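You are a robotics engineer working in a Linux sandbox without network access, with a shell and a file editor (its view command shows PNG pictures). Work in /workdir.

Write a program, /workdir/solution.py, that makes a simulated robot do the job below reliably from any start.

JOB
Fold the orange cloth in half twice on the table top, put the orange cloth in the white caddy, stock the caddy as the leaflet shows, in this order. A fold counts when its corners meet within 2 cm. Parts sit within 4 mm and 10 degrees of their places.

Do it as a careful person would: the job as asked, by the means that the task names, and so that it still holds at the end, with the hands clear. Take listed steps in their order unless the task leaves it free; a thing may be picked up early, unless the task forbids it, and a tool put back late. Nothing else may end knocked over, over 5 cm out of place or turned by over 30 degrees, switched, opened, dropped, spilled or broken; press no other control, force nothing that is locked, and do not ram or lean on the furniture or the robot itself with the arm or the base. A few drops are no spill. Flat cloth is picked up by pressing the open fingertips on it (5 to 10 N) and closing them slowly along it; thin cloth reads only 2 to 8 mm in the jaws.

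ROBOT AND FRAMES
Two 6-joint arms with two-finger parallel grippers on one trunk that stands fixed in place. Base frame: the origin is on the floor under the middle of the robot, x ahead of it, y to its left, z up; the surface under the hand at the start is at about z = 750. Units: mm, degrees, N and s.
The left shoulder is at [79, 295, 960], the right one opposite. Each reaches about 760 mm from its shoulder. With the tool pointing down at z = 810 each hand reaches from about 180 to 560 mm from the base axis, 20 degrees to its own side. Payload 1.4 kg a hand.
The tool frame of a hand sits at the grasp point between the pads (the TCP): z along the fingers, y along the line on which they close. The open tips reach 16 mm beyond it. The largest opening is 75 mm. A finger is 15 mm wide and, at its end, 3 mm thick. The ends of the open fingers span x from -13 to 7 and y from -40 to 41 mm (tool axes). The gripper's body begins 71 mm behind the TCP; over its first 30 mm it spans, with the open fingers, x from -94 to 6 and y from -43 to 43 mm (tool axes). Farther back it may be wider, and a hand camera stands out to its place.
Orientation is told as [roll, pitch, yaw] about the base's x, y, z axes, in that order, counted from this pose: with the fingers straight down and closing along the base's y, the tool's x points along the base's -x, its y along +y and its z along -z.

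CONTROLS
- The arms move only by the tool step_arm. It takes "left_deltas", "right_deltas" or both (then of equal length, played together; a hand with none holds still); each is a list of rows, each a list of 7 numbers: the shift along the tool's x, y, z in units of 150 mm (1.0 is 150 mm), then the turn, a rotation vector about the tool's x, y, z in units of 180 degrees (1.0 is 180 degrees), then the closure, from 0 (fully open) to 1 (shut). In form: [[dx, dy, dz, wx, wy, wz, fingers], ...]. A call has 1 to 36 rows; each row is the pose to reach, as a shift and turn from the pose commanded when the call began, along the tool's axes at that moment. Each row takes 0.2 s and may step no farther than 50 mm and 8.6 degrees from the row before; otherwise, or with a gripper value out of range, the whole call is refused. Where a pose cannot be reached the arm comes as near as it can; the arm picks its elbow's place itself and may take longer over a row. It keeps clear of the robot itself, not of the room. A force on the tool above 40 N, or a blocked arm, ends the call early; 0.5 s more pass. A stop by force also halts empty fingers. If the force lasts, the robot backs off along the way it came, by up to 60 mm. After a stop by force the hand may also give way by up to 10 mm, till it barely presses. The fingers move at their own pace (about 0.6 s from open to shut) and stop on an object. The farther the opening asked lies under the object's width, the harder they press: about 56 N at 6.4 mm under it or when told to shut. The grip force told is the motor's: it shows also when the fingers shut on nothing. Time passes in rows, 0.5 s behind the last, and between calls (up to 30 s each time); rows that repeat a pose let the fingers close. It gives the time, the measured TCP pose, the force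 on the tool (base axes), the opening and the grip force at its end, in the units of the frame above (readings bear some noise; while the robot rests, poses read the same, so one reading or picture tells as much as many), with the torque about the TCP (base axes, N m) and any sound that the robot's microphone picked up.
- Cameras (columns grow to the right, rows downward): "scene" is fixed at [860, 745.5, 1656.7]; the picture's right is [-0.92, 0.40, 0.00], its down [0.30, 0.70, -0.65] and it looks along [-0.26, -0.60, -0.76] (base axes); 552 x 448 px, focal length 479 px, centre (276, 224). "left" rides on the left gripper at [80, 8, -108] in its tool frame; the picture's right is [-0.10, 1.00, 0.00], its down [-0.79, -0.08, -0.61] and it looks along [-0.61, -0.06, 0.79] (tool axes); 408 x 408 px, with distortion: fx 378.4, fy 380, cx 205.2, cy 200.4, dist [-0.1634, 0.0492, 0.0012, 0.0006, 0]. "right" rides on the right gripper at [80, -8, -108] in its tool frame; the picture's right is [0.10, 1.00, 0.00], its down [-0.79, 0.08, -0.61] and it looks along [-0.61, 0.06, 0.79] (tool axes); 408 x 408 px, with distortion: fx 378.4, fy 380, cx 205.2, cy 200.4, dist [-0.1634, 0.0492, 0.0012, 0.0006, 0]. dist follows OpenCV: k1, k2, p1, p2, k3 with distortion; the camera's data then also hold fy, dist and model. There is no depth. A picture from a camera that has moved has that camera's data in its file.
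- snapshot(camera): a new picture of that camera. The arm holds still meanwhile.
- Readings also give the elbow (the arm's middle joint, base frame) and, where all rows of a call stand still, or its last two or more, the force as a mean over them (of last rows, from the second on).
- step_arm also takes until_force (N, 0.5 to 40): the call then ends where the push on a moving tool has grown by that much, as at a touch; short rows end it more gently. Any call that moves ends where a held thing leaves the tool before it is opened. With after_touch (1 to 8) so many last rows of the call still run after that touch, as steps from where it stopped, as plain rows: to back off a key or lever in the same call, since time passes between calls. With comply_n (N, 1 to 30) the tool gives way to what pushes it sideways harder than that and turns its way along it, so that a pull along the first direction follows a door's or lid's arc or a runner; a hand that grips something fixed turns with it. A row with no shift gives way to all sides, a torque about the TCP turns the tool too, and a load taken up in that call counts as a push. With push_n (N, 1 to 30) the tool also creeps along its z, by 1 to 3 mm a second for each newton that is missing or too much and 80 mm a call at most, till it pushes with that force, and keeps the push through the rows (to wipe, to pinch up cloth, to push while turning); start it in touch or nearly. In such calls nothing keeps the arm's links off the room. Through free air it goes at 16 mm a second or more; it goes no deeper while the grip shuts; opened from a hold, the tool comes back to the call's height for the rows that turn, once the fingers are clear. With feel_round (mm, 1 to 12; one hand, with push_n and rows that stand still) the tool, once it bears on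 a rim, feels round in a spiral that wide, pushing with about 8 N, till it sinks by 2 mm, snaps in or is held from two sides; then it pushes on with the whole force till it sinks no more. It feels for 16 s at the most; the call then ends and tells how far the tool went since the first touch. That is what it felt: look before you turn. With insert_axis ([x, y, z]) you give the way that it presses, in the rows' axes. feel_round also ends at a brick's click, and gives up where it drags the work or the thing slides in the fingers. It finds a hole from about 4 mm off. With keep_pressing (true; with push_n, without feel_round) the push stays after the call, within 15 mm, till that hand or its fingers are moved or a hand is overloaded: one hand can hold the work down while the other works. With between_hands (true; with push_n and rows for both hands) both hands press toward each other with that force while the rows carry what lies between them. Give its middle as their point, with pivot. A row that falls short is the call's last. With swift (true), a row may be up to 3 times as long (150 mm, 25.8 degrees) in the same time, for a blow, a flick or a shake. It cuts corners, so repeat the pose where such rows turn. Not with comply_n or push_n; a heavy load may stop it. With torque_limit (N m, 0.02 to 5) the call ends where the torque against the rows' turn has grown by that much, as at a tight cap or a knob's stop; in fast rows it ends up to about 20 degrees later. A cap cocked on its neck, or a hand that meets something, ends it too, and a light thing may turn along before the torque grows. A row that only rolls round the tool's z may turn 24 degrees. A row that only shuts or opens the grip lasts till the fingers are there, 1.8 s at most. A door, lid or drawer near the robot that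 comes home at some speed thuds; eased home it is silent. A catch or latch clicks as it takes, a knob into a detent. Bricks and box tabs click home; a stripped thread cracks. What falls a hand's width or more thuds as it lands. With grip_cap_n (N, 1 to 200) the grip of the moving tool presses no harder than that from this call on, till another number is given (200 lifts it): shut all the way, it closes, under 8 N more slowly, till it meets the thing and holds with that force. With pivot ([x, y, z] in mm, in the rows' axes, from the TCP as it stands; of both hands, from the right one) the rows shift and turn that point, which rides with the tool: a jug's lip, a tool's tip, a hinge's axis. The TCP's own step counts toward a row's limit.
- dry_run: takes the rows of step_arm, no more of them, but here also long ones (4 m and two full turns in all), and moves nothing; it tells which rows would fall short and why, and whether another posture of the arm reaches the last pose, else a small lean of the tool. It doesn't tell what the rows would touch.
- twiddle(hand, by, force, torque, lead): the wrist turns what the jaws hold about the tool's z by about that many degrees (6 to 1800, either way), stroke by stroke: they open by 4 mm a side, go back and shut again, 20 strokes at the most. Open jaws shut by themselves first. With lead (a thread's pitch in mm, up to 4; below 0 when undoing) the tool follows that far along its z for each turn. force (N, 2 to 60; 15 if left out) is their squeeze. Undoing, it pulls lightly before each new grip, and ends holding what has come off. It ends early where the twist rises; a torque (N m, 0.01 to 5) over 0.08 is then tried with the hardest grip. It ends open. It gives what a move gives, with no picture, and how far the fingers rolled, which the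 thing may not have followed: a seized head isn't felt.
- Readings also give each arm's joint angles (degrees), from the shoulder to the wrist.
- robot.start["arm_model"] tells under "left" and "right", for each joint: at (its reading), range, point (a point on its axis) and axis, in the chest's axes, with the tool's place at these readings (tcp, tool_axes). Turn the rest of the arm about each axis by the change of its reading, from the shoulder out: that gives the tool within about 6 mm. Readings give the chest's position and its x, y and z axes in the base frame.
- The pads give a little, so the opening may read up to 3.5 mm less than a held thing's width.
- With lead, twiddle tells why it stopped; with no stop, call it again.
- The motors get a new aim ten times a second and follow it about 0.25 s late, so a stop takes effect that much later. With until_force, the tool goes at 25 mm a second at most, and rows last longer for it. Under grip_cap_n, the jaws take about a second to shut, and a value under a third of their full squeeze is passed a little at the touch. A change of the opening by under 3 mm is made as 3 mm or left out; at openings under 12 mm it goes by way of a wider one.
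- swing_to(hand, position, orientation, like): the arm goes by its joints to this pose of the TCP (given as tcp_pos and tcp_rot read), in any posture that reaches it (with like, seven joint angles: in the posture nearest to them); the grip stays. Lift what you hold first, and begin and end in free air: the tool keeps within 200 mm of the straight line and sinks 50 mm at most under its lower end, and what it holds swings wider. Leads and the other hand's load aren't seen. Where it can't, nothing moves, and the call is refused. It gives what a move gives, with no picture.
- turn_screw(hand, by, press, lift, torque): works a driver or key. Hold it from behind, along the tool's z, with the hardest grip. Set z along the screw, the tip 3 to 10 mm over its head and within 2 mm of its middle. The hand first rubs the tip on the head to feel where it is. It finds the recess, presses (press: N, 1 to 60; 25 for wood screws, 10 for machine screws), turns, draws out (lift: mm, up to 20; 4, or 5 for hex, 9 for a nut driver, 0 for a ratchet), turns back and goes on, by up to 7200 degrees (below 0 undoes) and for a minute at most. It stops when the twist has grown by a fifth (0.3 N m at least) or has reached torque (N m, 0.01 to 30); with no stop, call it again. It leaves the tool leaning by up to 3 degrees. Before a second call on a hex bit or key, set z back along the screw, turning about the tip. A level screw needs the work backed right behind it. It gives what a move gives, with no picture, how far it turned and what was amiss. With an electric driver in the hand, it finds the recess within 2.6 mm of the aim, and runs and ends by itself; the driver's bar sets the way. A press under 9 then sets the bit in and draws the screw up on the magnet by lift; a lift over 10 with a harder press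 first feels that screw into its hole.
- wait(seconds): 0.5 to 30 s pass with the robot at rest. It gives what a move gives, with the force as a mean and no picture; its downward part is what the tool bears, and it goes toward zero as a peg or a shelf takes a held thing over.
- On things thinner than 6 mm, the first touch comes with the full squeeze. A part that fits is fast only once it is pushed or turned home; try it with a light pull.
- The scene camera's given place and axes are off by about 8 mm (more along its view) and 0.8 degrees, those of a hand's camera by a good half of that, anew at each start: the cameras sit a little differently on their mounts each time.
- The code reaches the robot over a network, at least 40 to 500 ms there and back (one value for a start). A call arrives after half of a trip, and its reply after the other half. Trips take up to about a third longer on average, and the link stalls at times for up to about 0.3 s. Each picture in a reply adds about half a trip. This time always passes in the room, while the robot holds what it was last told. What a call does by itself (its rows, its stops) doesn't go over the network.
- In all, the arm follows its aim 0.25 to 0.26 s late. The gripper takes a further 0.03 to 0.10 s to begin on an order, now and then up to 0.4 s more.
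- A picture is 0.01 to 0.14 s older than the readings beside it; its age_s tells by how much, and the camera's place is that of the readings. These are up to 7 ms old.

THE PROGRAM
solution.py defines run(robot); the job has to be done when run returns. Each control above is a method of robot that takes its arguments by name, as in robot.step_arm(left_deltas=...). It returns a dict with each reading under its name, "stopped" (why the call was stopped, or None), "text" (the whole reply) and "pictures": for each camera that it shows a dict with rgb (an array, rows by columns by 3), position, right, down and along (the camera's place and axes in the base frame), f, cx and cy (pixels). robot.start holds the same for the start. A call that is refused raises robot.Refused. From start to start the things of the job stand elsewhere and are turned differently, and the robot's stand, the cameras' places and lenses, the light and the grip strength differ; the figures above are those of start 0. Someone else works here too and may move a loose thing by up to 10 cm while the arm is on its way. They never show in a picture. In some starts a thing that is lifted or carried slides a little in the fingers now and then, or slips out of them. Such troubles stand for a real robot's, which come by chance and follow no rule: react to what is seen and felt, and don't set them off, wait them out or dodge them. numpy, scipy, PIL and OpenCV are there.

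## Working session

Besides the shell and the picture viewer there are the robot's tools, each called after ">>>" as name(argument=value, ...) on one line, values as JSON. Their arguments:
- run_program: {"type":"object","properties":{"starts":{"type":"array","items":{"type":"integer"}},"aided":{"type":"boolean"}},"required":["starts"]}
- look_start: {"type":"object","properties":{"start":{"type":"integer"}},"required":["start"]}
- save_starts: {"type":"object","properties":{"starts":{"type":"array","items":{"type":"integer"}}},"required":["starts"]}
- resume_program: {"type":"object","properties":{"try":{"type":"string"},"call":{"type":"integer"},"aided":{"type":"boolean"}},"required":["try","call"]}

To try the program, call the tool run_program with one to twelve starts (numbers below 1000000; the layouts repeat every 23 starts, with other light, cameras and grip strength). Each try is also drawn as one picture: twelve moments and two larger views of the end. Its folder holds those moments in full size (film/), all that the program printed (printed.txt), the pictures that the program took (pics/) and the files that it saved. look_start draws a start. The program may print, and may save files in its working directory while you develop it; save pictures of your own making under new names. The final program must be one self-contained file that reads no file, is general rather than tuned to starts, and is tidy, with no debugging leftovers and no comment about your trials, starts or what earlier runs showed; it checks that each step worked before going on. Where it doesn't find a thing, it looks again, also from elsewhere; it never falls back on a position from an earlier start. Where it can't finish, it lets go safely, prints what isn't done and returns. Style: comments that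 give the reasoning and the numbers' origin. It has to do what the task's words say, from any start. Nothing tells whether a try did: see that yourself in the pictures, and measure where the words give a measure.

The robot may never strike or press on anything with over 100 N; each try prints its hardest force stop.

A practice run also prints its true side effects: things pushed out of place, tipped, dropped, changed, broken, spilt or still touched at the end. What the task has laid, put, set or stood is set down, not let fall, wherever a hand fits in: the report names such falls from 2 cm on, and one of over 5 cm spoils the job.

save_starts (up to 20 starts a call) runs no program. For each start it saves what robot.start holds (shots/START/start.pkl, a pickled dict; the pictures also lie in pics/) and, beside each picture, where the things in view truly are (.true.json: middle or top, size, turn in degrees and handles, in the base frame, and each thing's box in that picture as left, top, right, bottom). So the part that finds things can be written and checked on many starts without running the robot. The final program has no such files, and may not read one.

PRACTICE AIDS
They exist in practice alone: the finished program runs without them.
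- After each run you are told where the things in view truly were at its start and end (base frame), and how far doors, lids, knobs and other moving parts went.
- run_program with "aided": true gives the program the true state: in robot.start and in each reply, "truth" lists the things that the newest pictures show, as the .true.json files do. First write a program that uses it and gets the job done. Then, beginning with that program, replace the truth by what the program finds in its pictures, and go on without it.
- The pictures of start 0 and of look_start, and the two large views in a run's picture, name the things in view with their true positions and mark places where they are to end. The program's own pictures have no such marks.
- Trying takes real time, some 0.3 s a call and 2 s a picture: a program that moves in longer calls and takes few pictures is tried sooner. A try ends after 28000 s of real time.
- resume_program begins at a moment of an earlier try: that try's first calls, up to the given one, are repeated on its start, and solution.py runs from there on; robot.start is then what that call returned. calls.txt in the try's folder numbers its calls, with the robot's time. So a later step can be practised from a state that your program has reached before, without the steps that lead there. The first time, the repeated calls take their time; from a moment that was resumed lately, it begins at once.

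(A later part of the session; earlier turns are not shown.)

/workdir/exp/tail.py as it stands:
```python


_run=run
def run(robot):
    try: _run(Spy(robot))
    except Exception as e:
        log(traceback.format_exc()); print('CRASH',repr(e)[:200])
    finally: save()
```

```bash
cd /workdir; wc -l src/*.py; tail -20 tmp/fk/l13.txt; cat mk.sh
```

```text
   172 src/10_geometry.py
   216 src/20_arm.py
   187 src/25_shape.py
   150 src/30_view.py
   132 src/40_caddy.py
   258 src/50_survey.py
   244 src/60_parts.py
   395 src/65_kit.py
   453 src/70_cloth.py
   235 src/80_stock.py
  2442 total
  46.8 c24 ## choose 1.4 0.1s
  71.5 c33 ## choose 1.5 0.4s
  90.2 c42 ## scoop True [('l', -1, ([40.,  0.,  1.]), 3.0, ([167.7,  -4.5,   4.8]), ([-25.7, -11.5])), ('r', 1, ([ 30., -40.,   1.]), 3.0, ([367.7,  -4.6,   2.2]), ([ 19
#!/bin/bash
# mk.sh [exp/file.py] : tmp/sol.py = all modules + debug helpers (+ experiment); tmp/lib.py = modules alone
cat src/*.py > tmp/lib.py
cat src/*.py exp/dbg.py exp/hooks.py $@ exp/tail.py > tmp/sol.py
```

```bash
cd /workdir; cat src/70_cloth.py
```

```text
# ------------------------------------------------------------------ seeing the cloth

CLOTH, LAYER = 246.0, 6.0    # its side and its thickness
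LEFT, RIGHT, NEAR, FAR = -1, 1, -1, 1


def cloth_rim(view, room, top):
    """The outline of a cloth that is `top` high: points (x, y) in the room's frame, and their outward normals."""
    mask = cv2.morphologyEx(orange(view) * view.clear, cv2.MORPH_OPEN, np.ones((3, 3)))
    mask = cv2.morphologyEx(mask, cv2.MORPH_CLOSE, np.ones((5, 5))).astype(np.uint8)
    contours = cv2.findContours(mask, cv2.RETR_EXTERNAL, cv2.CHAIN_APPROX_NONE)[0]
    rim = [np.zeros((0, 4))]

    def outward(points):
        return unit(np.roll(points, -5, 0) - np.roll(points, 5, 0)) @ vec((0, 1), (-1, 0))

    for contour in contours:
        if cv2.contourArea(contour) > max(300, 0.2 * max(map(cv2.contourArea, contours))):
            spots = contour[:, 0] + 0.5 * outward(contour[:, 0].astype(float))
            # The camera sees the foot of an edge that faces it, and the top of one that faces away.
            foot, brink = [room.local(view.on_level(spots, TABLE_Z + z))[:, :2] for z in (2, top - 2)]
            normals = -outward(foot)
            facing = (normals * (room.local(view.pose[0])[:2] - foot)).sum(1) > 0
            rim.append(np.c_[np.where(facing[:, None], foot, brink), normals][view.shows(spots + 4 * outward(spots))])
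    return np.hsplit(np.vstack(rim), 2)


def cloth_corner(rim, side, end=NEAR):
    """Where a side's edge and the near or far edge of an outline meet, or None."""
    points, normals = rim
    if len(points) < 30:
        return None
    tip = points[(points @ (side, end)).argmax()]
    lines = []
    for out in ((0, end), (side, 0)):
        on = points[(normals @ out > 0.8) & (abs(norm(points - tip) - 29) < 25)]
        if len(on) < 10 or norm(np.ptp(on, axis=0)) < 14:
            return None
        lines.append(cv2.fitLine(on.astype(np.float32), cv2.DIST_HUBER, 0.7, 0.01, 0.001).reshape(2, 2))
    (a, on_a), (b, on_b) = lines
    if abs(a @ b) > 0.6:
        return None
    corner = on_a + a * np.linalg.solve(np.c_[a, -b], on_b - on_a)[0]
    return corner.astype(float) if norm(corner - tip) < 20 else None


def along_rim(rim, corner, distance, reach):
    """The point on the line of an outline's near edge at `distance` to the right of a corner, or None. The
    line is fitted to what lies within `reach` of that corner."""
    offsets = rim[0][rim[1][:, 1] < -0.8] - corner
    offsets = offsets[(abs(offsets[:, 1]) < 0.35 * abs(offsets[:, 0]) + 3) & (norm(offsets) < reach)]
    if len(offsets) < 20 or np.ptp(offsets[:, 0]) < 40:
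        return None
    way = cv2.fitLine(offsets.astype(np.float32), cv2.DIST_HUBER, 0.7, 0.01, 0.001)[:2, 0]
    return corner + distance * way * np.sign(way[0])


# ------------------------------------------------------------------ folding the cloth

# Pinched up from the flat, the cloth comes with a pleat of any depth, too uncertain for corners that are to
# meet. So it is slid a little over the table's edge and taken by its faces. A finger needs 13 mm of it;
# from 20 mm on, it droops.
OVERHANG = 16.0
INSET = 22.0    # mm from a corner to the fingers that hold it
PRESS = 4.0     # N on the cloth, to slide it
FLAT = 70       # degrees: the most that a hand slants to lay the second fold
CLOTH_LEFT = CADDY_HALF + 17    # where its left edge is to be: beside the caddy, far from the parts


class Cloth:
    """Both folds bring the corners to the table's near edge, where a hand can take them again.
    A hand's `jaws` are (slant, lean, camera): see `axes`."""

    def __init__(self, kit):
        self.kit, self.survey, self.room = kit, kit.survey, kit.room
        self.hands = {LEFT: self.survey.arms["left"], RIGHT: self.survey.arms["right"]}
        self.layers = 1
        self.open_side = None    # where all four corners lie after the second fold
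        self.corners = vec((CLOTH_LEFT, 0), (CLOTH_LEFT + CLOTH, 0))    # the near ones, left and right
        self.outline = None    # as last measured
        self.hooks = {}    # by arm: the held corner from the fingertips, as the cloth lay when it was taken

    @property
    def top(self):
        return self.layers * LAYER

    def corner(self, side):
        return self.corners[(side + 1) // 2]

    def grip_spot(self, side):
        """Where the near edge is taken. Four layers hang straight only if held near the middle."""
        return self.corner(side) + unit(self.corner(-side) - self.corner(side)) * (45 if self.layers == 4 else INSET)

    def tip(self, arm):
        return self.room.local(fingertips(arm))

    def past(self, view):
        """A view without the parts and the other hand."""
        other = self.room.other(self.survey.arms[view.side])
        return view.without(np.vstack([self.kit.balls(), body(other, other.pose, other.gap)]))

    def rim(self, view):
        return cloth_rim(self.past(view), self.room, self.top)

    def near_corners(self, rim):
        """By side, those that an outline shows. The second crease is a wide loop and makes no corner."""
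        sides = (LEFT, RIGHT) if self.layers < 4 else (self.open_side,)
        seen = {side: corner for side in sides if (corner := cloth_corner(rim, side)) is not None}
        if self.layers == 4 and seen:
            seen[-self.open_side] = along_rim(rim, seen[self.open_side], -self.open_side * CLOTH / 2, 80)
        return {side: corner for side, corner in seen.items() if corner is not None}

    def measure(self, depth=60):
        """Looks for the near corners and the outline up to `depth` mm in. It looks from before the edge,
        where the lowest layer, whose height is known, makes the outline."""
        width = CLOTH / (2 if self.layers == 4 else 1)
        aims, found, views = self.corners, {}, []
        for attempt in range(6):
            points = self.room.at(*(aims[:, None] + grid((-20, 20), (-10, depth))).reshape(-1, 2).T)
            arms = sorted(self.kit.arms, key=lambda arm: norm(points.mean(0) - TURRET[arm.side]))
            self.room.park(arms[1])
            views.append(self.survey.look(arms[0], points, 130 + 0.85 * width + 40 * attempt, earlier=views,
                                          slope=unit(self.room.frame[1] @ (0, 0.1 * self.layers, -1))))
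            self.survey.see_edge(views[-1])
            rim = self.rim(views[-1])
            found.update(self.near_corners(rim))
            if len(found) == 2 and abs(norm(found[RIGHT] - found[LEFT]) - width) < 25 + 10 * attempt:
                self.corners, self.outline = vec(found[LEFT], found[RIGHT]), rim[0]
                return
            # Look again where the cloth was seen, or farther along.
            aims = vec(*np.percentile(rim[0], (3, 97), axis=0)) if len(rim[0]) else aims + (150 * (-1) ** attempt, 50)
            aims[:, 1] = aims[:, 1].min()
        raise Trouble("the cloth's corners were not found")

    def has_moved(self, arm):
        """Whether a new picture misses the outline where it was."""
        view = self.past(self.survey.picture(arm))
        view.clear = cv2.erode(view.clear, np.ones((15, 15)), borderValue=0)
        old = self.outline[view.shows(view.project(self.room.at(*self.outline.T)))][::3]
        new = np.vstack([self.rim(self.survey.update(view))[0], (0, 0)])
        return len(old) > 10 and np.median(norm(old[:, None] - new).min(1)) > 8 + self.top / 2

    def choose(self, options):
        """For one arm or both: of many ways, those that suit best together. An arm's ways are given as their
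        costs and their stages, each stage as (poses by way and moment, gap). Returns the total cost and the
        ways' numbers by arm."""
        best, balls, costs = {}, [], []
        for arm, (cost, *stages) in options.items():
            rooms = np.concatenate([joint_room(arm.joints(poses)) for poses, _ in stages], 1)
            cost = cost + (np.maximum(20 - rooms, 0) ** 2).sum(-1).mean(-1) / 200 + (np.maximum(6 - rooms, 0) ** 2).sum((1, 2))
            tried = np.argsort(cost)[:120]
            for poses, gap in stages:
                cost[tried] += self.room.strain(arm, chosen(poses, tried), gap, (self.room.other(arm).side,)).sum(1) / 3
            best[arm] = tried[np.argsort(cost[tried])[:25]]
            balls.append(np.hstack([body(arm, chosen(poses, best[arm]), gap)[..., len(FINGER_BALLS):, :] for poses, gap in stages]))
            costs.append(cost[best[arm]])
        total = costs[0]
        if len(options) == 2:
            total = costs[0][:, None] + costs[1] + [(crowding(one, balls[1]) ** 2).sum((1, 2)) / 3 for one in balls[0]]
        return total.min(), {arm: best[arm][i] for arm, i in zip(best, np.unravel_index(total.argmin(), total.shape))}

    def approach(self, poses, openings):
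        if len(poses) == 1:
            self.room.park(self.room.other(next(iter(poses))))
        for number, arm in enumerate(sorted(poses, key=lambda arm: apart(arm.pose, poses[arm])[0])):
            self.room.travel(arm, poses[arm], opening=openings[arm], ask=number == 0)

    def drag(self, starts, ends):
        """Presses shut fingertips on the cloth at one or two places, and slides these to their ends."""
        turns = grid(range(-60, 61, 30), range(-10, 31, 10), range(-105, 106, 15))

        def option(arm, i):
            points = self.room.at(*vec(starts[i], starts[i], ends[i]).T, self.top + vec(35, -4, -4))
            axes = tool(arm.bearing(points[1]) + turns[:, 0], turns[:, 1], turns[:, 2])
            return (turns[:, 1] / 25) ** 2 + (turns[:, 0] / 100) ** 2, (placed(points, axes[:, None]), 0)

        teams = [self.kit.arms] if len(starts) == 2 else [[arm] for arm in self.kit.arms]
        teams = [{arm: option(arm, i) for i, arm in enumerate(team)} for team in teams]
        (_, numbers), team = min(((self.choose(team), team) for team in teams), key=lambda pair: pair[0][0])
        hovers, presses = [{arm: chosen(team[arm][1][0], (numbers[arm], moment)) for arm in team} for moment in (0, 1)]
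        self.approach(hovers, dict.fromkeys(team, 0))
        if any(self.has_moved(arm) for arm in team):
            return
        glide({arm: [shifted(pose, 12 * Z), pose, arm.leaning(pose, FINGERTIPS, -PRESS * Z)]
               for arm, pose in presses.items()}, 45, free=False)
        shifts = {arm: self.room.at(*end) - self.room.at(*start) for arm, start, end in zip(team, starts, ends)}
        goals = {arm: fingertips(arm) + shift for arm, shift in shifts.items()}
        # The soft arm lags by 10 to 20 mm. It is led on bit by bit, as too much overhang cannot be undone.
        glide({arm: [arm.leaning(placed(goals[arm], presses[arm][1]), FINGERTIPS, PRESS * (0.2 * unit(shift) - Z))]
               for arm, shift in shifts.items()}, 45, free=False)
        inward = self.room.frame[1][:, 1]
        for _ in range(6):
            rests = {arm: at_height(goals[arm] - fingertips(arm), 0) for arm in team}
            if max(abs(rest @ inward) for rest in rests.values()) < 1.6:
                break
            glide({arm: [shifted(arm.pose, 0.7 * rest + np.clip(rest @ inward, -1.5, 1.5) * inward)]
                   for arm, rest in rests.items()}, 30, free=False, onward=True)
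        glide({arm: [arm.leaning(arm.pose, FINGERTIPS, -PRESS * Z)] for arm in team}, 60, free=False)
        glide({arm: [shifted(arm.pose, 10 * Z), shifted(arm.pose, 60 * Z)] for arm in team}, 70)

    def bring(self, sides):
        """Slides the cloth until it overhangs the edge, most exactly where these sides are to be taken."""
        for attempt in range(7):
            self.measure()
            along, width = unit(self.corners[1] - self.corners[0]), norm(self.corners[1] - self.corners[0])
            if self.layers == 4:    # one hand is all that fits
                shares, goals = vec(0.5), self.corners - (0, self.grip_spot(*sides)[1] + OVERHANG)
            else:
                shares, goals = vec(0.17, 0.83), np.c_[CLOTH_LEFT + vec(0, width), -OVERHANG * np.ones(2)]
            off, slacks = abs(goals - self.corners), np.where(np.isin((LEFT, RIGHT), sides), 3, 7)
            if (off[:, 1] < slacks + 0.5 * attempt).all() and off[:, 0].mean() < 15 + 5 * attempt:
                return
            starts, ends = [corners[0] + np.outer(shares, corners[1] - corners[0]) for corners in (self.corners, goals)]
            inward = np.maximum(16 - np.minimum(starts, ends)[:, 1:], 25)    # the fingers stay over the table
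            self.drag(starts + inward * (-along[1], along[0]), ends + inward * (0, 1))
        raise Trouble("the cloth could not be slid to the table's edge")

    def axes(self, jaws):
        """Tool axes with one finger above the other: they point into the table, `slant` degrees from the
        vertical, and `lean` to the right along their pads. The `camera` is on that side of them."""
        slant, lean, camera = np.moveaxis(np.asarray(jaws, float), -1, 0)
        return self.room.frame[1] @ about(X, slant) @ about(-Y, lean) @ about(Z, 90 + 90 * camera) @ FINGERS_DOWN

    def jaw_pose(self, points, gaps, jaws):
        """The poses that bring the lower fingertip to points in the room's frame."""
        axes = self.axes(jaws)
        anchors = FINGERTIPS + (np.asarray(jaws)[..., 2] * gaps / 2)[..., None] * Y
        return placed(carried(self.room.frame, points), axes, anchors)

    @property
    def headroom(self):
        """How high the upper finger stays: the creases are loops, and raise the layers near them."""
        return 1.25 * self.top + 7

    def scoop_way(self, side, slant):
        """Rows (x, y, z, gap) for the lower fingertip: from above, down past the overhang, in under it, up, and
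        only then to the table's edge. The upper one stays off the cloth to the last, or it would rake more in."""
        rise = np.sin(np.radians(slant))[..., None]
        low = -np.minimum(22, FULL_GAP * rise - self.headroom + 2)
        ys = vec(-OVERHANG - 16, -OVERHANG - 16, -OVERHANG - 16, -11, -9, -8, -2)
        zs = np.where(np.isin(np.arange(7), (2, 3)), low, vec(60, 15, 0, 0, -8, 3, 5))
        gaps = np.clip((self.headroom - np.where(np.arange(7) < 2, low, zs)) / rise, 12, FULL_GAP)
        return np.stack(np.broadcast_arrays(self.grip_spot(side)[0], ys, zs, gaps), -1)

    def scooping(self, side, cameras=(LEFT, RIGHT)):
        """All jaws worth trying for a scoop at this side, how ill they suit it, and its stage for `choose`."""
        jaws = grid(range(25, 56, 5), range(-40, 41, 10), cameras)
        jaws = jaws[FULL_GAP * np.sin(np.radians(jaws[:, 0])) > self.headroom + 10]
        way = self.scoop_way(side, jaws[:, 0])[:, [0, 2, 3, 6]]
        costs = ((jaws[:, 0] - 38 - self.top / 2) / 15) ** 2 + (jaws[:, 1] / 40) ** 4
        return jaws, costs, (self.jaw_pose(way[..., :3], way[..., 3], jaws[:, None]), 55)

    def carrying(self, points, slants, jaws):
        """The stage for `choose` in which shut jaws are at these points and slants."""
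        jaws = np.stack(np.broadcast_arrays(slants, jaws[:, 1:2], jaws[:, 2:]), -1)
        return self.jaw_pose(points, 0, jaws), 8

    def trace(self, ways, jaws, speed, free=True):
        """Takes each lower fingertip through its rows (x, y, z, gap), the fingers in step with the arm."""
        spans = np.max([np.maximum(norm(np.diff(way[:, :3], axis=0)), abs(np.diff(way[:, 3])) / 3) for way in ways.values()], 0)
        marks = np.r_[0, np.cumsum(np.ceil(spans / (0.2 * speed)))]
        where = np.r_[1:marks[-1] + 1, marks[-1]]
        paths, openings = {}, {}
        for arm, way in ways.items():
            rows = np.stack([np.interp(where, marks, column) for column in way.T], 1)
            paths[arm] = list(zip(*self.jaw_pose(rows[:, :3], rows[:, 3], jaws[arm])))
            openings[arm] = np.interp(where - 1, marks, way[:, 3])    # the arm follows a row later than they do
        return drive(paths, free, openings=openings)

    def scoop(self, takes):
        """Takes the near edge by its faces; `takes` gives (side, jaws) by arm. Returns whether all are held."""
        jaws = {arm: one for arm, (_, one) in takes.items()}

        def ways():
            return {arm: self.scoop_way(side, one[0]) for arm, (side, one) in takes.items()}

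        self.approach({arm: self.jaw_pose(way[0, :3], way[0, 3], jaws[arm]) for arm, way in ways().items()},
                      {arm: way[0, 3] for arm, way in ways().items()})
        for arm, (side, _) in takes.items():
            view, before = self.survey.picture(arm), self.grip_spot(side)
            self.survey.see_edge(view, 8, 1)
            seen = self.near_corners(self.rim(view))
            if side not in seen and self.has_moved(arm):
                return False
            for one in seen if self.layers == 4 else {side} & set(seen):
                self.corner(one)[:] = seen[one]
            if (abs(self.grip_spot(side) - (before[0], -OVERHANG)) > (25, 8)).any():
                return False
        stopped = (self.trace({arm: way[:3] for arm, way in ways().items()}, jaws, 80)
                   or self.trace({arm: way[2:] for arm, way in ways().items()}, jaws, 35))
        if not stopped:
            self.trace({arm: np.vstack([way[-1], way[-1] * (1, 1, 1, 0) + (0, 0, 2, 0)]) for arm, way in ways().items()},
                       jaws, 30, free=False)
            grip({arm: [0, 0] for arm in takes}, grip_cap_n=200)
        # Squeezed, a layer reads 2 to 3 mm. Much more is a turned corner or the table.
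        if not stopped and all(0.3 < arm.gap / self.top < 0.5 + 2 / self.top for arm in takes):
            for arm, (side, _) in takes.items():
                self.hooks[arm] = vec(self.corner(side)[0], self.grip_spot(side)[1]) - self.tip(arm)[:2]
                arm.load = vec((*FINGERTIPS, 3))
            return True
        self.trace({arm: np.vstack([np.r_[self.tip(arm), arm.gap], way[-1:0:-1]]) for arm, way in ways().items()}, jaws, 50)
        return False

    def carry(self, wishes, speed):
        """Takes the holding hands' fingertips through (point, axes) by arm, leaning them where they must."""
        like, ways = {arm: arm.pose for arm in self.hooks}, {arm: [] for arm in self.hooks}
        last = {arm: (fingertips(arm), arm.pose[1]) for arm in self.hooks}
        for wish in wishes:
            wish = {arm: (self.room.at(*point), axes) for arm, (point, axes) in wish.items()}
            steps = int(max(apart(last[arm], wish[arm])[0] for arm in wish) / 45) + 1
            for step in range(1, steps + 1):
                like = self.room.contrive({arm: blend(last[arm], wish[arm], step / steps) for arm in wish}, 4, like)
                for arm, pose in like.items():
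                    ways[arm].append(pose)
            last = wish
        stopped = glide(ways, speed)
        if stopped or min(arm.gap for arm in ways) < 1:
            raise Trouble(f"the cloth could not be carried: {stopped or 'it slipped out'}")

    def rim_below(self, arm, camera):
        """The outline of what lies under a hand that holds the cloth, which hides all beyond its lower finger."""
        view = self.survey.picture(arm)
        self.survey.see_edge(view, 8, 1)
        a, b = view.project(carried(arm.pose, vec((0, 16 * camera, 200), (0, 16 * camera, -20))))
        beside = (np.dstack(np.meshgrid(*map(np.arange, view.size))) - a) @ vec(b[1] - a[1], a[0] - b[0]) * camera > 0
        view.clear = view.clear * beside
        return self.rim(view)

    def let_go(self, jaws):
        """Draws the lower fingers out from under the laid edge; wide open, the upper ones stay off it."""
        rows = vec((0, 0, 0, 0), (0, -4, 2, 20), (0, -16, 3, 48), (0, -38, 5, 48), (0, -52, 50, 48))
        ways = {arm: np.r_[self.tip(arm), arm.gap] + rows for arm in self.hooks}
        for arm in self.hooks:
            arm.load = NO_LOAD
        self.hooks = {}
        self.trace(ways, jaws, 45, free=False)

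    def lay(self, takes, targets, looks):
        """Lays the held corners on the lying ones and lets go. `takes` gives by arm the side of its lying
        corner and its jaws, `targets` where those are expected. They are sought from the `looks`, each
        (toward the middle, inward, up, slant) from where the fingers are to let go."""
        def above(middle, inward, up, slant=None):
            return {arm: (np.r_[targets[side] + (-side * (abs(self.hooks[arm][0]) + middle), inward - self.hooks[arm][1]), self.top + up],
                          self.axes((slant or jaws[0], *jaws[1:]))) for arm, (side, jaws) in takes.items()}

        seen = {}
        for look in looks:
            self.carry([above(*look)], 70)
            rims = {side: self.rim_below(arm, jaws[2]) for arm, (side, jaws) in takes.items()}
            for side, rim in rims.items():
                corner = cloth_corner(rim, side)
                if corner is not None and norm(corner - targets[side]) < 55:
                    seen[side] = corner
            if len(seen) == 1 < len(takes):    # the other one lies along the edge
                (side, corner), = seen.items()
                corner = along_rim([*map(np.vstack, zip(*rims.values()))], corner, -side * (CLOTH - 5), CLOTH)
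                seen.update({} if corner is None else {-side: corner})
            if len(seen) == len(takes):
                break
        targets.update(seen)
        self.carry([above(0, 4, 22), above(0, 2, 6)], 45)
        self.let_go({arm: jaws for arm, (_, jaws) in takes.items()})
        self.layers *= 2
        for side, place in targets.items():
            self.corner(side)[:] = place

    def first_fold(self):
        """The far corners are out of the hands' reach. So the cloth is lifted by its near ones and trailed
        onto the table, its far corners ending at the edge; then the held ones are brought back onto them."""
        # Rows (y, z, slant). Hung clear of the table, the cloth comes up over the edge taut and straight.
        # With the hands 85 mm high it trails 175 mm behind them.
        way = vec((-12, 45, 27), (-45, 235, 27), (-45, 110, 27), (30, 100, 27), (100, 93, 27), (178, 85, 27),
                  (120, 95, 27), (60, 68, 20), (22, 15, 27))
        for _ in range(4):
            self.bring((LEFT, RIGHT))
            options, choices = {}, {}
            for side, arm in self.hands.items():
                jaws, costs, scoop = self.scooping(side)
                points = np.c_[np.full(len(way), self.grip_spot(side)[0]), way[:, :2]]
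                choices[arm], options[arm] = jaws, (costs, scoop, self.carrying(points[2:], way[2:, 2], jaws))
            numbers = self.choose(options)[1]
            if self.scoop({arm: (side, choices[arm][numbers[arm]]) for side, arm in self.hands.items()}):
                break
        else:
            raise Trouble("the cloth's corners could not be taken")
        takes = {arm: (side, np.r_[27, choices[arm][numbers[arm], 1:]]) for side, arm in self.hands.items()}
        xs = {arm: self.tip(arm)[0] - side for side, arm in self.hands.items()}
        for rows, speed in ((way[:1], 60), (way[1:3], 110), (way[3:7], 85)):
            self.carry([{arm: ((xs[arm], y, z), self.axes(jaws)) for arm, (_, jaws) in takes.items()} for y, z, _ in rows], speed)
        self.lay(takes, {side: vec(self.corner(side)[0], 0) for side in self.hands},
                 [(0, 42, 62, 9), (0, 18, 50, 9), (0, 68, 70, 9)])

    def rolling(self, side):
        """Plans to turn the end at this side over onto the other. Returns the cost, the side, the arm, the jaws
        that take the end and those that lay it. Two layers are stiff: laid with a steep hand, they spring back."""
        jaws, costs, (scoops, gap) = self.scooping(side, (-side,))    # the camera passes under the hand
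        number, slants = grid(range(len(jaws)), range(30, FLAT + 1, 5)).astype(int).T
        skew = heading(self.corners[1] - self.corners[0])
        laying = np.c_[slants, -jaws[number, 1] - 2 * skew, -jaws[number, 2]]
        costs = costs[number] + (jaws[number, 1] / 30) ** 2 + (FLAT - slants) / 10
        points = np.r_[self.grip_spot(-side), self.top] + vec((0, 22, 5), (0, -20, 5), (0, 30, 45))
        stages = (chosen(scoops, number), gap), self.carrying(points, np.c_[slants, slants, 0 * slants + 28], laying)
        cost, numbers = min((self.choose({arm: (costs, *stages)}) for arm in self.kit.arms), key=lambda pair: pair[0])
        (arm, best), = numbers.items()
        return cost, side, arm, jaws[number[best]], laying[best]

    def second_fold(self):
        """One hand takes an end by its two corners and turns it over onto the other end."""
        side = min(map(self.rolling, (LEFT, RIGHT)), key=lambda plan: plan[0])[1]
        for _ in range(4):
            self.bring((side,))
            _, _, arm, jaws, laying = self.rolling(side)
            if self.scoop({arm: (side, jaws)}):
                break
        else:
            raise Trouble("the folded cloth's end could not be taken")
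        # The fingers go round the crease, a little within the length of the end that they hold.
        shares = np.linspace(0, 1, 9)[1:-1]
        start, end = self.tip(arm), np.r_[self.grip_spot(-side) - (0, self.hooks[arm][1]), 40]
        points = start + np.outer(0.5 - 0.5 * np.cos(np.pi * shares), end - start) + np.outer(np.sin(np.pi * shares), 75 * Z)
        between = jaws + shares[:, None] * (laying - jaws) * (0, 1, 0)
        between[:, 0] += (75 - jaws[0]) * np.sin(np.pi * shares)
        self.carry([{arm: wish} for wish in zip(points, self.axes(between) @ about(Z, -side * 180 * shares))], 75)
        self.lay({arm: (-side, laying)}, {-side: self.corner(-side).copy()}, [(10, 10, 45, 28), (10, 30, 50, 15)])
        self.corner(side)[:] = self.corner(-side) + (side * CLOTH / 2, 0)
        self.open_side = -side

    def put_in(self):
        """Takes the folded cloth by its near edge and lays it in the caddy's tray."""
        side = self.open_side
        # It is laid 10 mm short of the block, which leaves the finger room to come out; in the tray's
        # middle if a hand reaches that. Rows (x, y, z, slant) from there: it is trailed back into place.
        places = self.room.local(carried(self.survey.caddy, grid(vec(0, 20, 40) + 16 * side, [BLOCK_FRONT - 118], [TRAY_FLOOR + 12])))
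        way = vec((0, 45, 122, 45), (0, 45, 80, 45), (0, 28, 38, 45), (0, 0, 0, 45), (0, -42, 2, 45))
        for _ in range(4):
            self.bring((side,))
            jaws, costs, (scoops, gap) = self.scooping(side)
            number, place = grid(range(len(jaws)), range(len(places))).astype(int).T
            stages = (chosen(scoops, number), gap), self.carrying(places[place, None] + way[2:, :3], way[2:, 3], jaws[number])
            (arm, best), = min((self.choose({arm: (costs[number] + 0.3 * place, *stages)}) for arm in self.kit.arms),
                               key=lambda pair: pair[0])[1].items()
            jaws, place = jaws[number[best]], places[place[best]]
            if self.scoop({arm: (side, jaws)}):
                break
        else:
            raise Trouble("the folded cloth could not be taken")
        x, laying = self.tip(arm)[0], np.r_[way[-1, 3], jaws[1:]]
        self.carry([{arm: (point, self.axes(jaws))} for point in ((x, 0, 35), (x, 10, 135))], 70)
        for rows, speed in ((way[:1], 110), (way[1:-1], 55)):
            self.carry([{arm: (place + row[:3], self.axes(laying))} for row in rows], speed)
        self.let_go({arm: laying})
```

```bash
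cd /workdir; ./mk.sh exp/f1.py; cat exp/f1.py; cat exp/fakes.py; cat fake.py; python fake.py 13 2>&1 | tail -20
```

```text
def run(robot):
    S=Survey(robot); S.begin(); K=Kit(S); K.begin(); log('## parts',*[P(p) for p in K.parts]); print('found',round(NOW['t']),end=' ')
    for p in sorted(K.parts,key=lambda p:loc(p.pose[0])[0]):
        if not p.upright and not p.slim and loc(p.pose[0])[0]<500: attempt(K,p,K.stand_up); print('up',round(NOW['t']),end=' ')
    C=Cloth(K); S.room.berth=8; C.first_fold(); C.measure(140); print('F1',gaps(2),round(NOW['t']),end=' ')
    C.second_fold(); C.measure(140); print('F2',gaps(6),round(NOW['t']),end=' ')
    C.put_in(); S.look(C.hands[LEFT],S.caddy_corners(),300); log('STATE in',TS()); print('in',gaps(6),round(NOW['t']))
import json,glob
def _truth():
    T=[]
    for f in glob.glob(f'/workdir/shots/{START}/pics/*.true.json'): T+=json.load(open(f))['things']
    return T
def _begin(s):
    for side,arm in s.arms.items(): arm.swing(PARKED[side])
    c=find(_truth(),'white caddy','top') or find(json.load(open('/workdir/shots/20/pics/000_scene.true.json'))['things'],'white caddy','top')
    s.guess(s.CADDY,np.r_[c['top'][:2],c['yaw']],np.eye(3)); s.room.frame=s.caddy
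    s.guess(s.EDGE,np.r_[carried(s.caddy,-170*Y)[:2],c['yaw']],np.eye(3)); return []
Survey.begin=_begin
_TN=dict(zip(OUTLINES,('sealed blue spray','small refill bottle','small water bottle','orange funnel','neck brush')))
def _rec(s,part,views):
    t=find(_truth(),_TN[part.name])
    if t is None: return s.room.at(*{'spray':(560,110),'refill bottle':(500,60),'water bottle':(500,130),'funnel':(500,210),'brush':(563,205)}[part.name],6),np.eye(3)
    c=vec(*t['centre'])
    if t['tilt']<30: return at_height(c,756),np.eye(3)
    d=s.room.frame[1][:,0]*np.sign(s.room.local(c)[0]-500); return at_height(c,750+part.radius)-d*part.length/2,along(d)
Kit.recognise=lambda *a:(_rec(*a),True)
Kit.level_spots=lambda s:s.room.at(*grid((520,550,640,670),(60,100,140,180),(3,)).T)
Part.fit=lambda s,v,pose,*a:((pose[0]-(5*Z if len(a)>2 and a[0][0]==3 else 0),pose[1]),.6)
sight_caddy=lambda *a:None
_g=grip
def grip(o,**k):
    r=_g(o,**k)
    for a,rows in o.items():
        if rows[-1]==0:
            P=[p for p in NOW['K'].parts if p.pose is not None and clearance(np.r_[a.pose[0],0][None],p.balls())[0]<6]
            if P: a.gap=2*P[0].radius-1.5
    return r
_ki=Kit.__init__
def _kinit(s,*a): NOW['K']=s; _ki(s,*a)
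Kit.__init__=_kinit
Stocking.sight_seat=lambda s,p,*a:s.seat(p)
def _meas(s,depth=60):
    g=NOW.pop('goal',None)
    if g is not None: s.corners=g
    elif s.layers==1: s.corners=vec((160,10),(403,45))
    S=s.survey; S.look(min(s.kit.arms,key=lambda a:norm(s.room.at(*s.corners.mean(0))-TURRET[a.side])),s.room.at(*s.corners.T),340)
Cloth.measure=_meas
_dr=Cloth.drag
def _drag(s,a,b):
    _dr(s,a,b); import inspect; NOW['goal']=inspect.currentframe().f_back.f_locals['goals']
Cloth.drag=_drag
cloth_corner=lambda *a:None
Cloth.has_moved=lambda *a:False
_ci=Cloth.__init__
def _cinit(s,*a): NOW['C']=s; _ci(s,*a)
Cloth.__init__=_cinit
_g2=grip
def grip(o,**k):
    r=_g2(o,**k)
    for a,rows in o.items():
        if rows[-1]==0 and loc(fingertips(a))[1]<8 and 'C' in NOW: a.gap=NOW['C'].top*.5
    return r
# kinematic stand-in for the robot, to catch plain bugs before a run
import pickle,sys,json,os,time,numpy as np
os.makedirs('/workdir/tmp/fk',exist_ok=True); os.chdir('/workdir/tmp/fk')
G={}; exec(compile(open('/workdir/tmp/sol.py').read(),'/workdir/tmp/sol.py','exec'),G)
class R:
    class Refused(Exception): pass
    def __init__(s,n):
        s.start=pickle.load(open(f'/workdir/shots/{n}/start.pkl','rb')); s.start['truth']=json.load(open(f'/workdir/shots/{n}/pics/000_scene.true.json'))['things']
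        s.c={h:(np.array(s.start[h+'_tcp_pos']),G['from_rpy'](s.start[h+'_tcp_rot'])) for h in('left','right')}; s.t=0; s.gap={h:75. for h in s.c}
        s.m={h:G['stated_mount'](s,h) for h in s.c}
    def rep(s):
        r=dict(s.start); r['stopped']=None; r['text']=''; r['time_s']=round(s.t,1); r['pictures']=dict(r['pictures'])
        for h,(p,A) in s.c.items():
            r[h+'_tcp_pos']=p.tolist(); r[h+'_tcp_rot']=G['to_rpy'](A).tolist(); c=G['compose']((p,A),s.m[h]); r[h+'_finger_gap']=max(s.gap[h],3)
            r['pictures'][h]=dict(r['pictures'][h],position=c[0],right=c[1][:,0],down=c[1][:,1],along=c[1][:,2])
        return r
    def step_arm(s,**k):
        for h in s.c:
            if h+'_deltas' in k:
                d=np.array(k[h+'_deltas']); assert len(d)<=36; p,A=s.c[h]; s.c[h]=(p+A@d[-1,:3]*150,A@G['turn'](d[-1,3:6]*180)); s.gap[h]=75*(1-d[-1,6]); assert 0<=d[:,6].min()<=d[:,6].max()<=1
        s.t+=len(d)*.2+.7; return s.rep()
    def swing_to(s,hand,position,orientation): s.c[hand]=(np.array(position),G['from_rpy'](orientation)); s.t+=2.5; return s.rep()
    def snapshot(s,camera): s.t+=.3; return s.rep()
    def wait(s,seconds): s.t+=seconds; return s.rep()
G["Survey"].see_caddy=lambda s,*a:True
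G["Survey"].see_edge=lambda s,*a:True
G['true_mount']=lambda v,m:m
if os.path.exists('/workdir/exp/fakes.py'): exec(open('/workdir/exp/fakes.py').read(),G)
for n in sys.argv[1:]: r=R(int(n)); t=time.process_time(); G['START']=int(n); G['run'](r); print(n,'time',round(r.t),'cpu',round(time.process_time()-t,1))
found 14 up 42 s 3.0 3.0 CRASH StopIteration()
13 time 90 cpu 2.2
```

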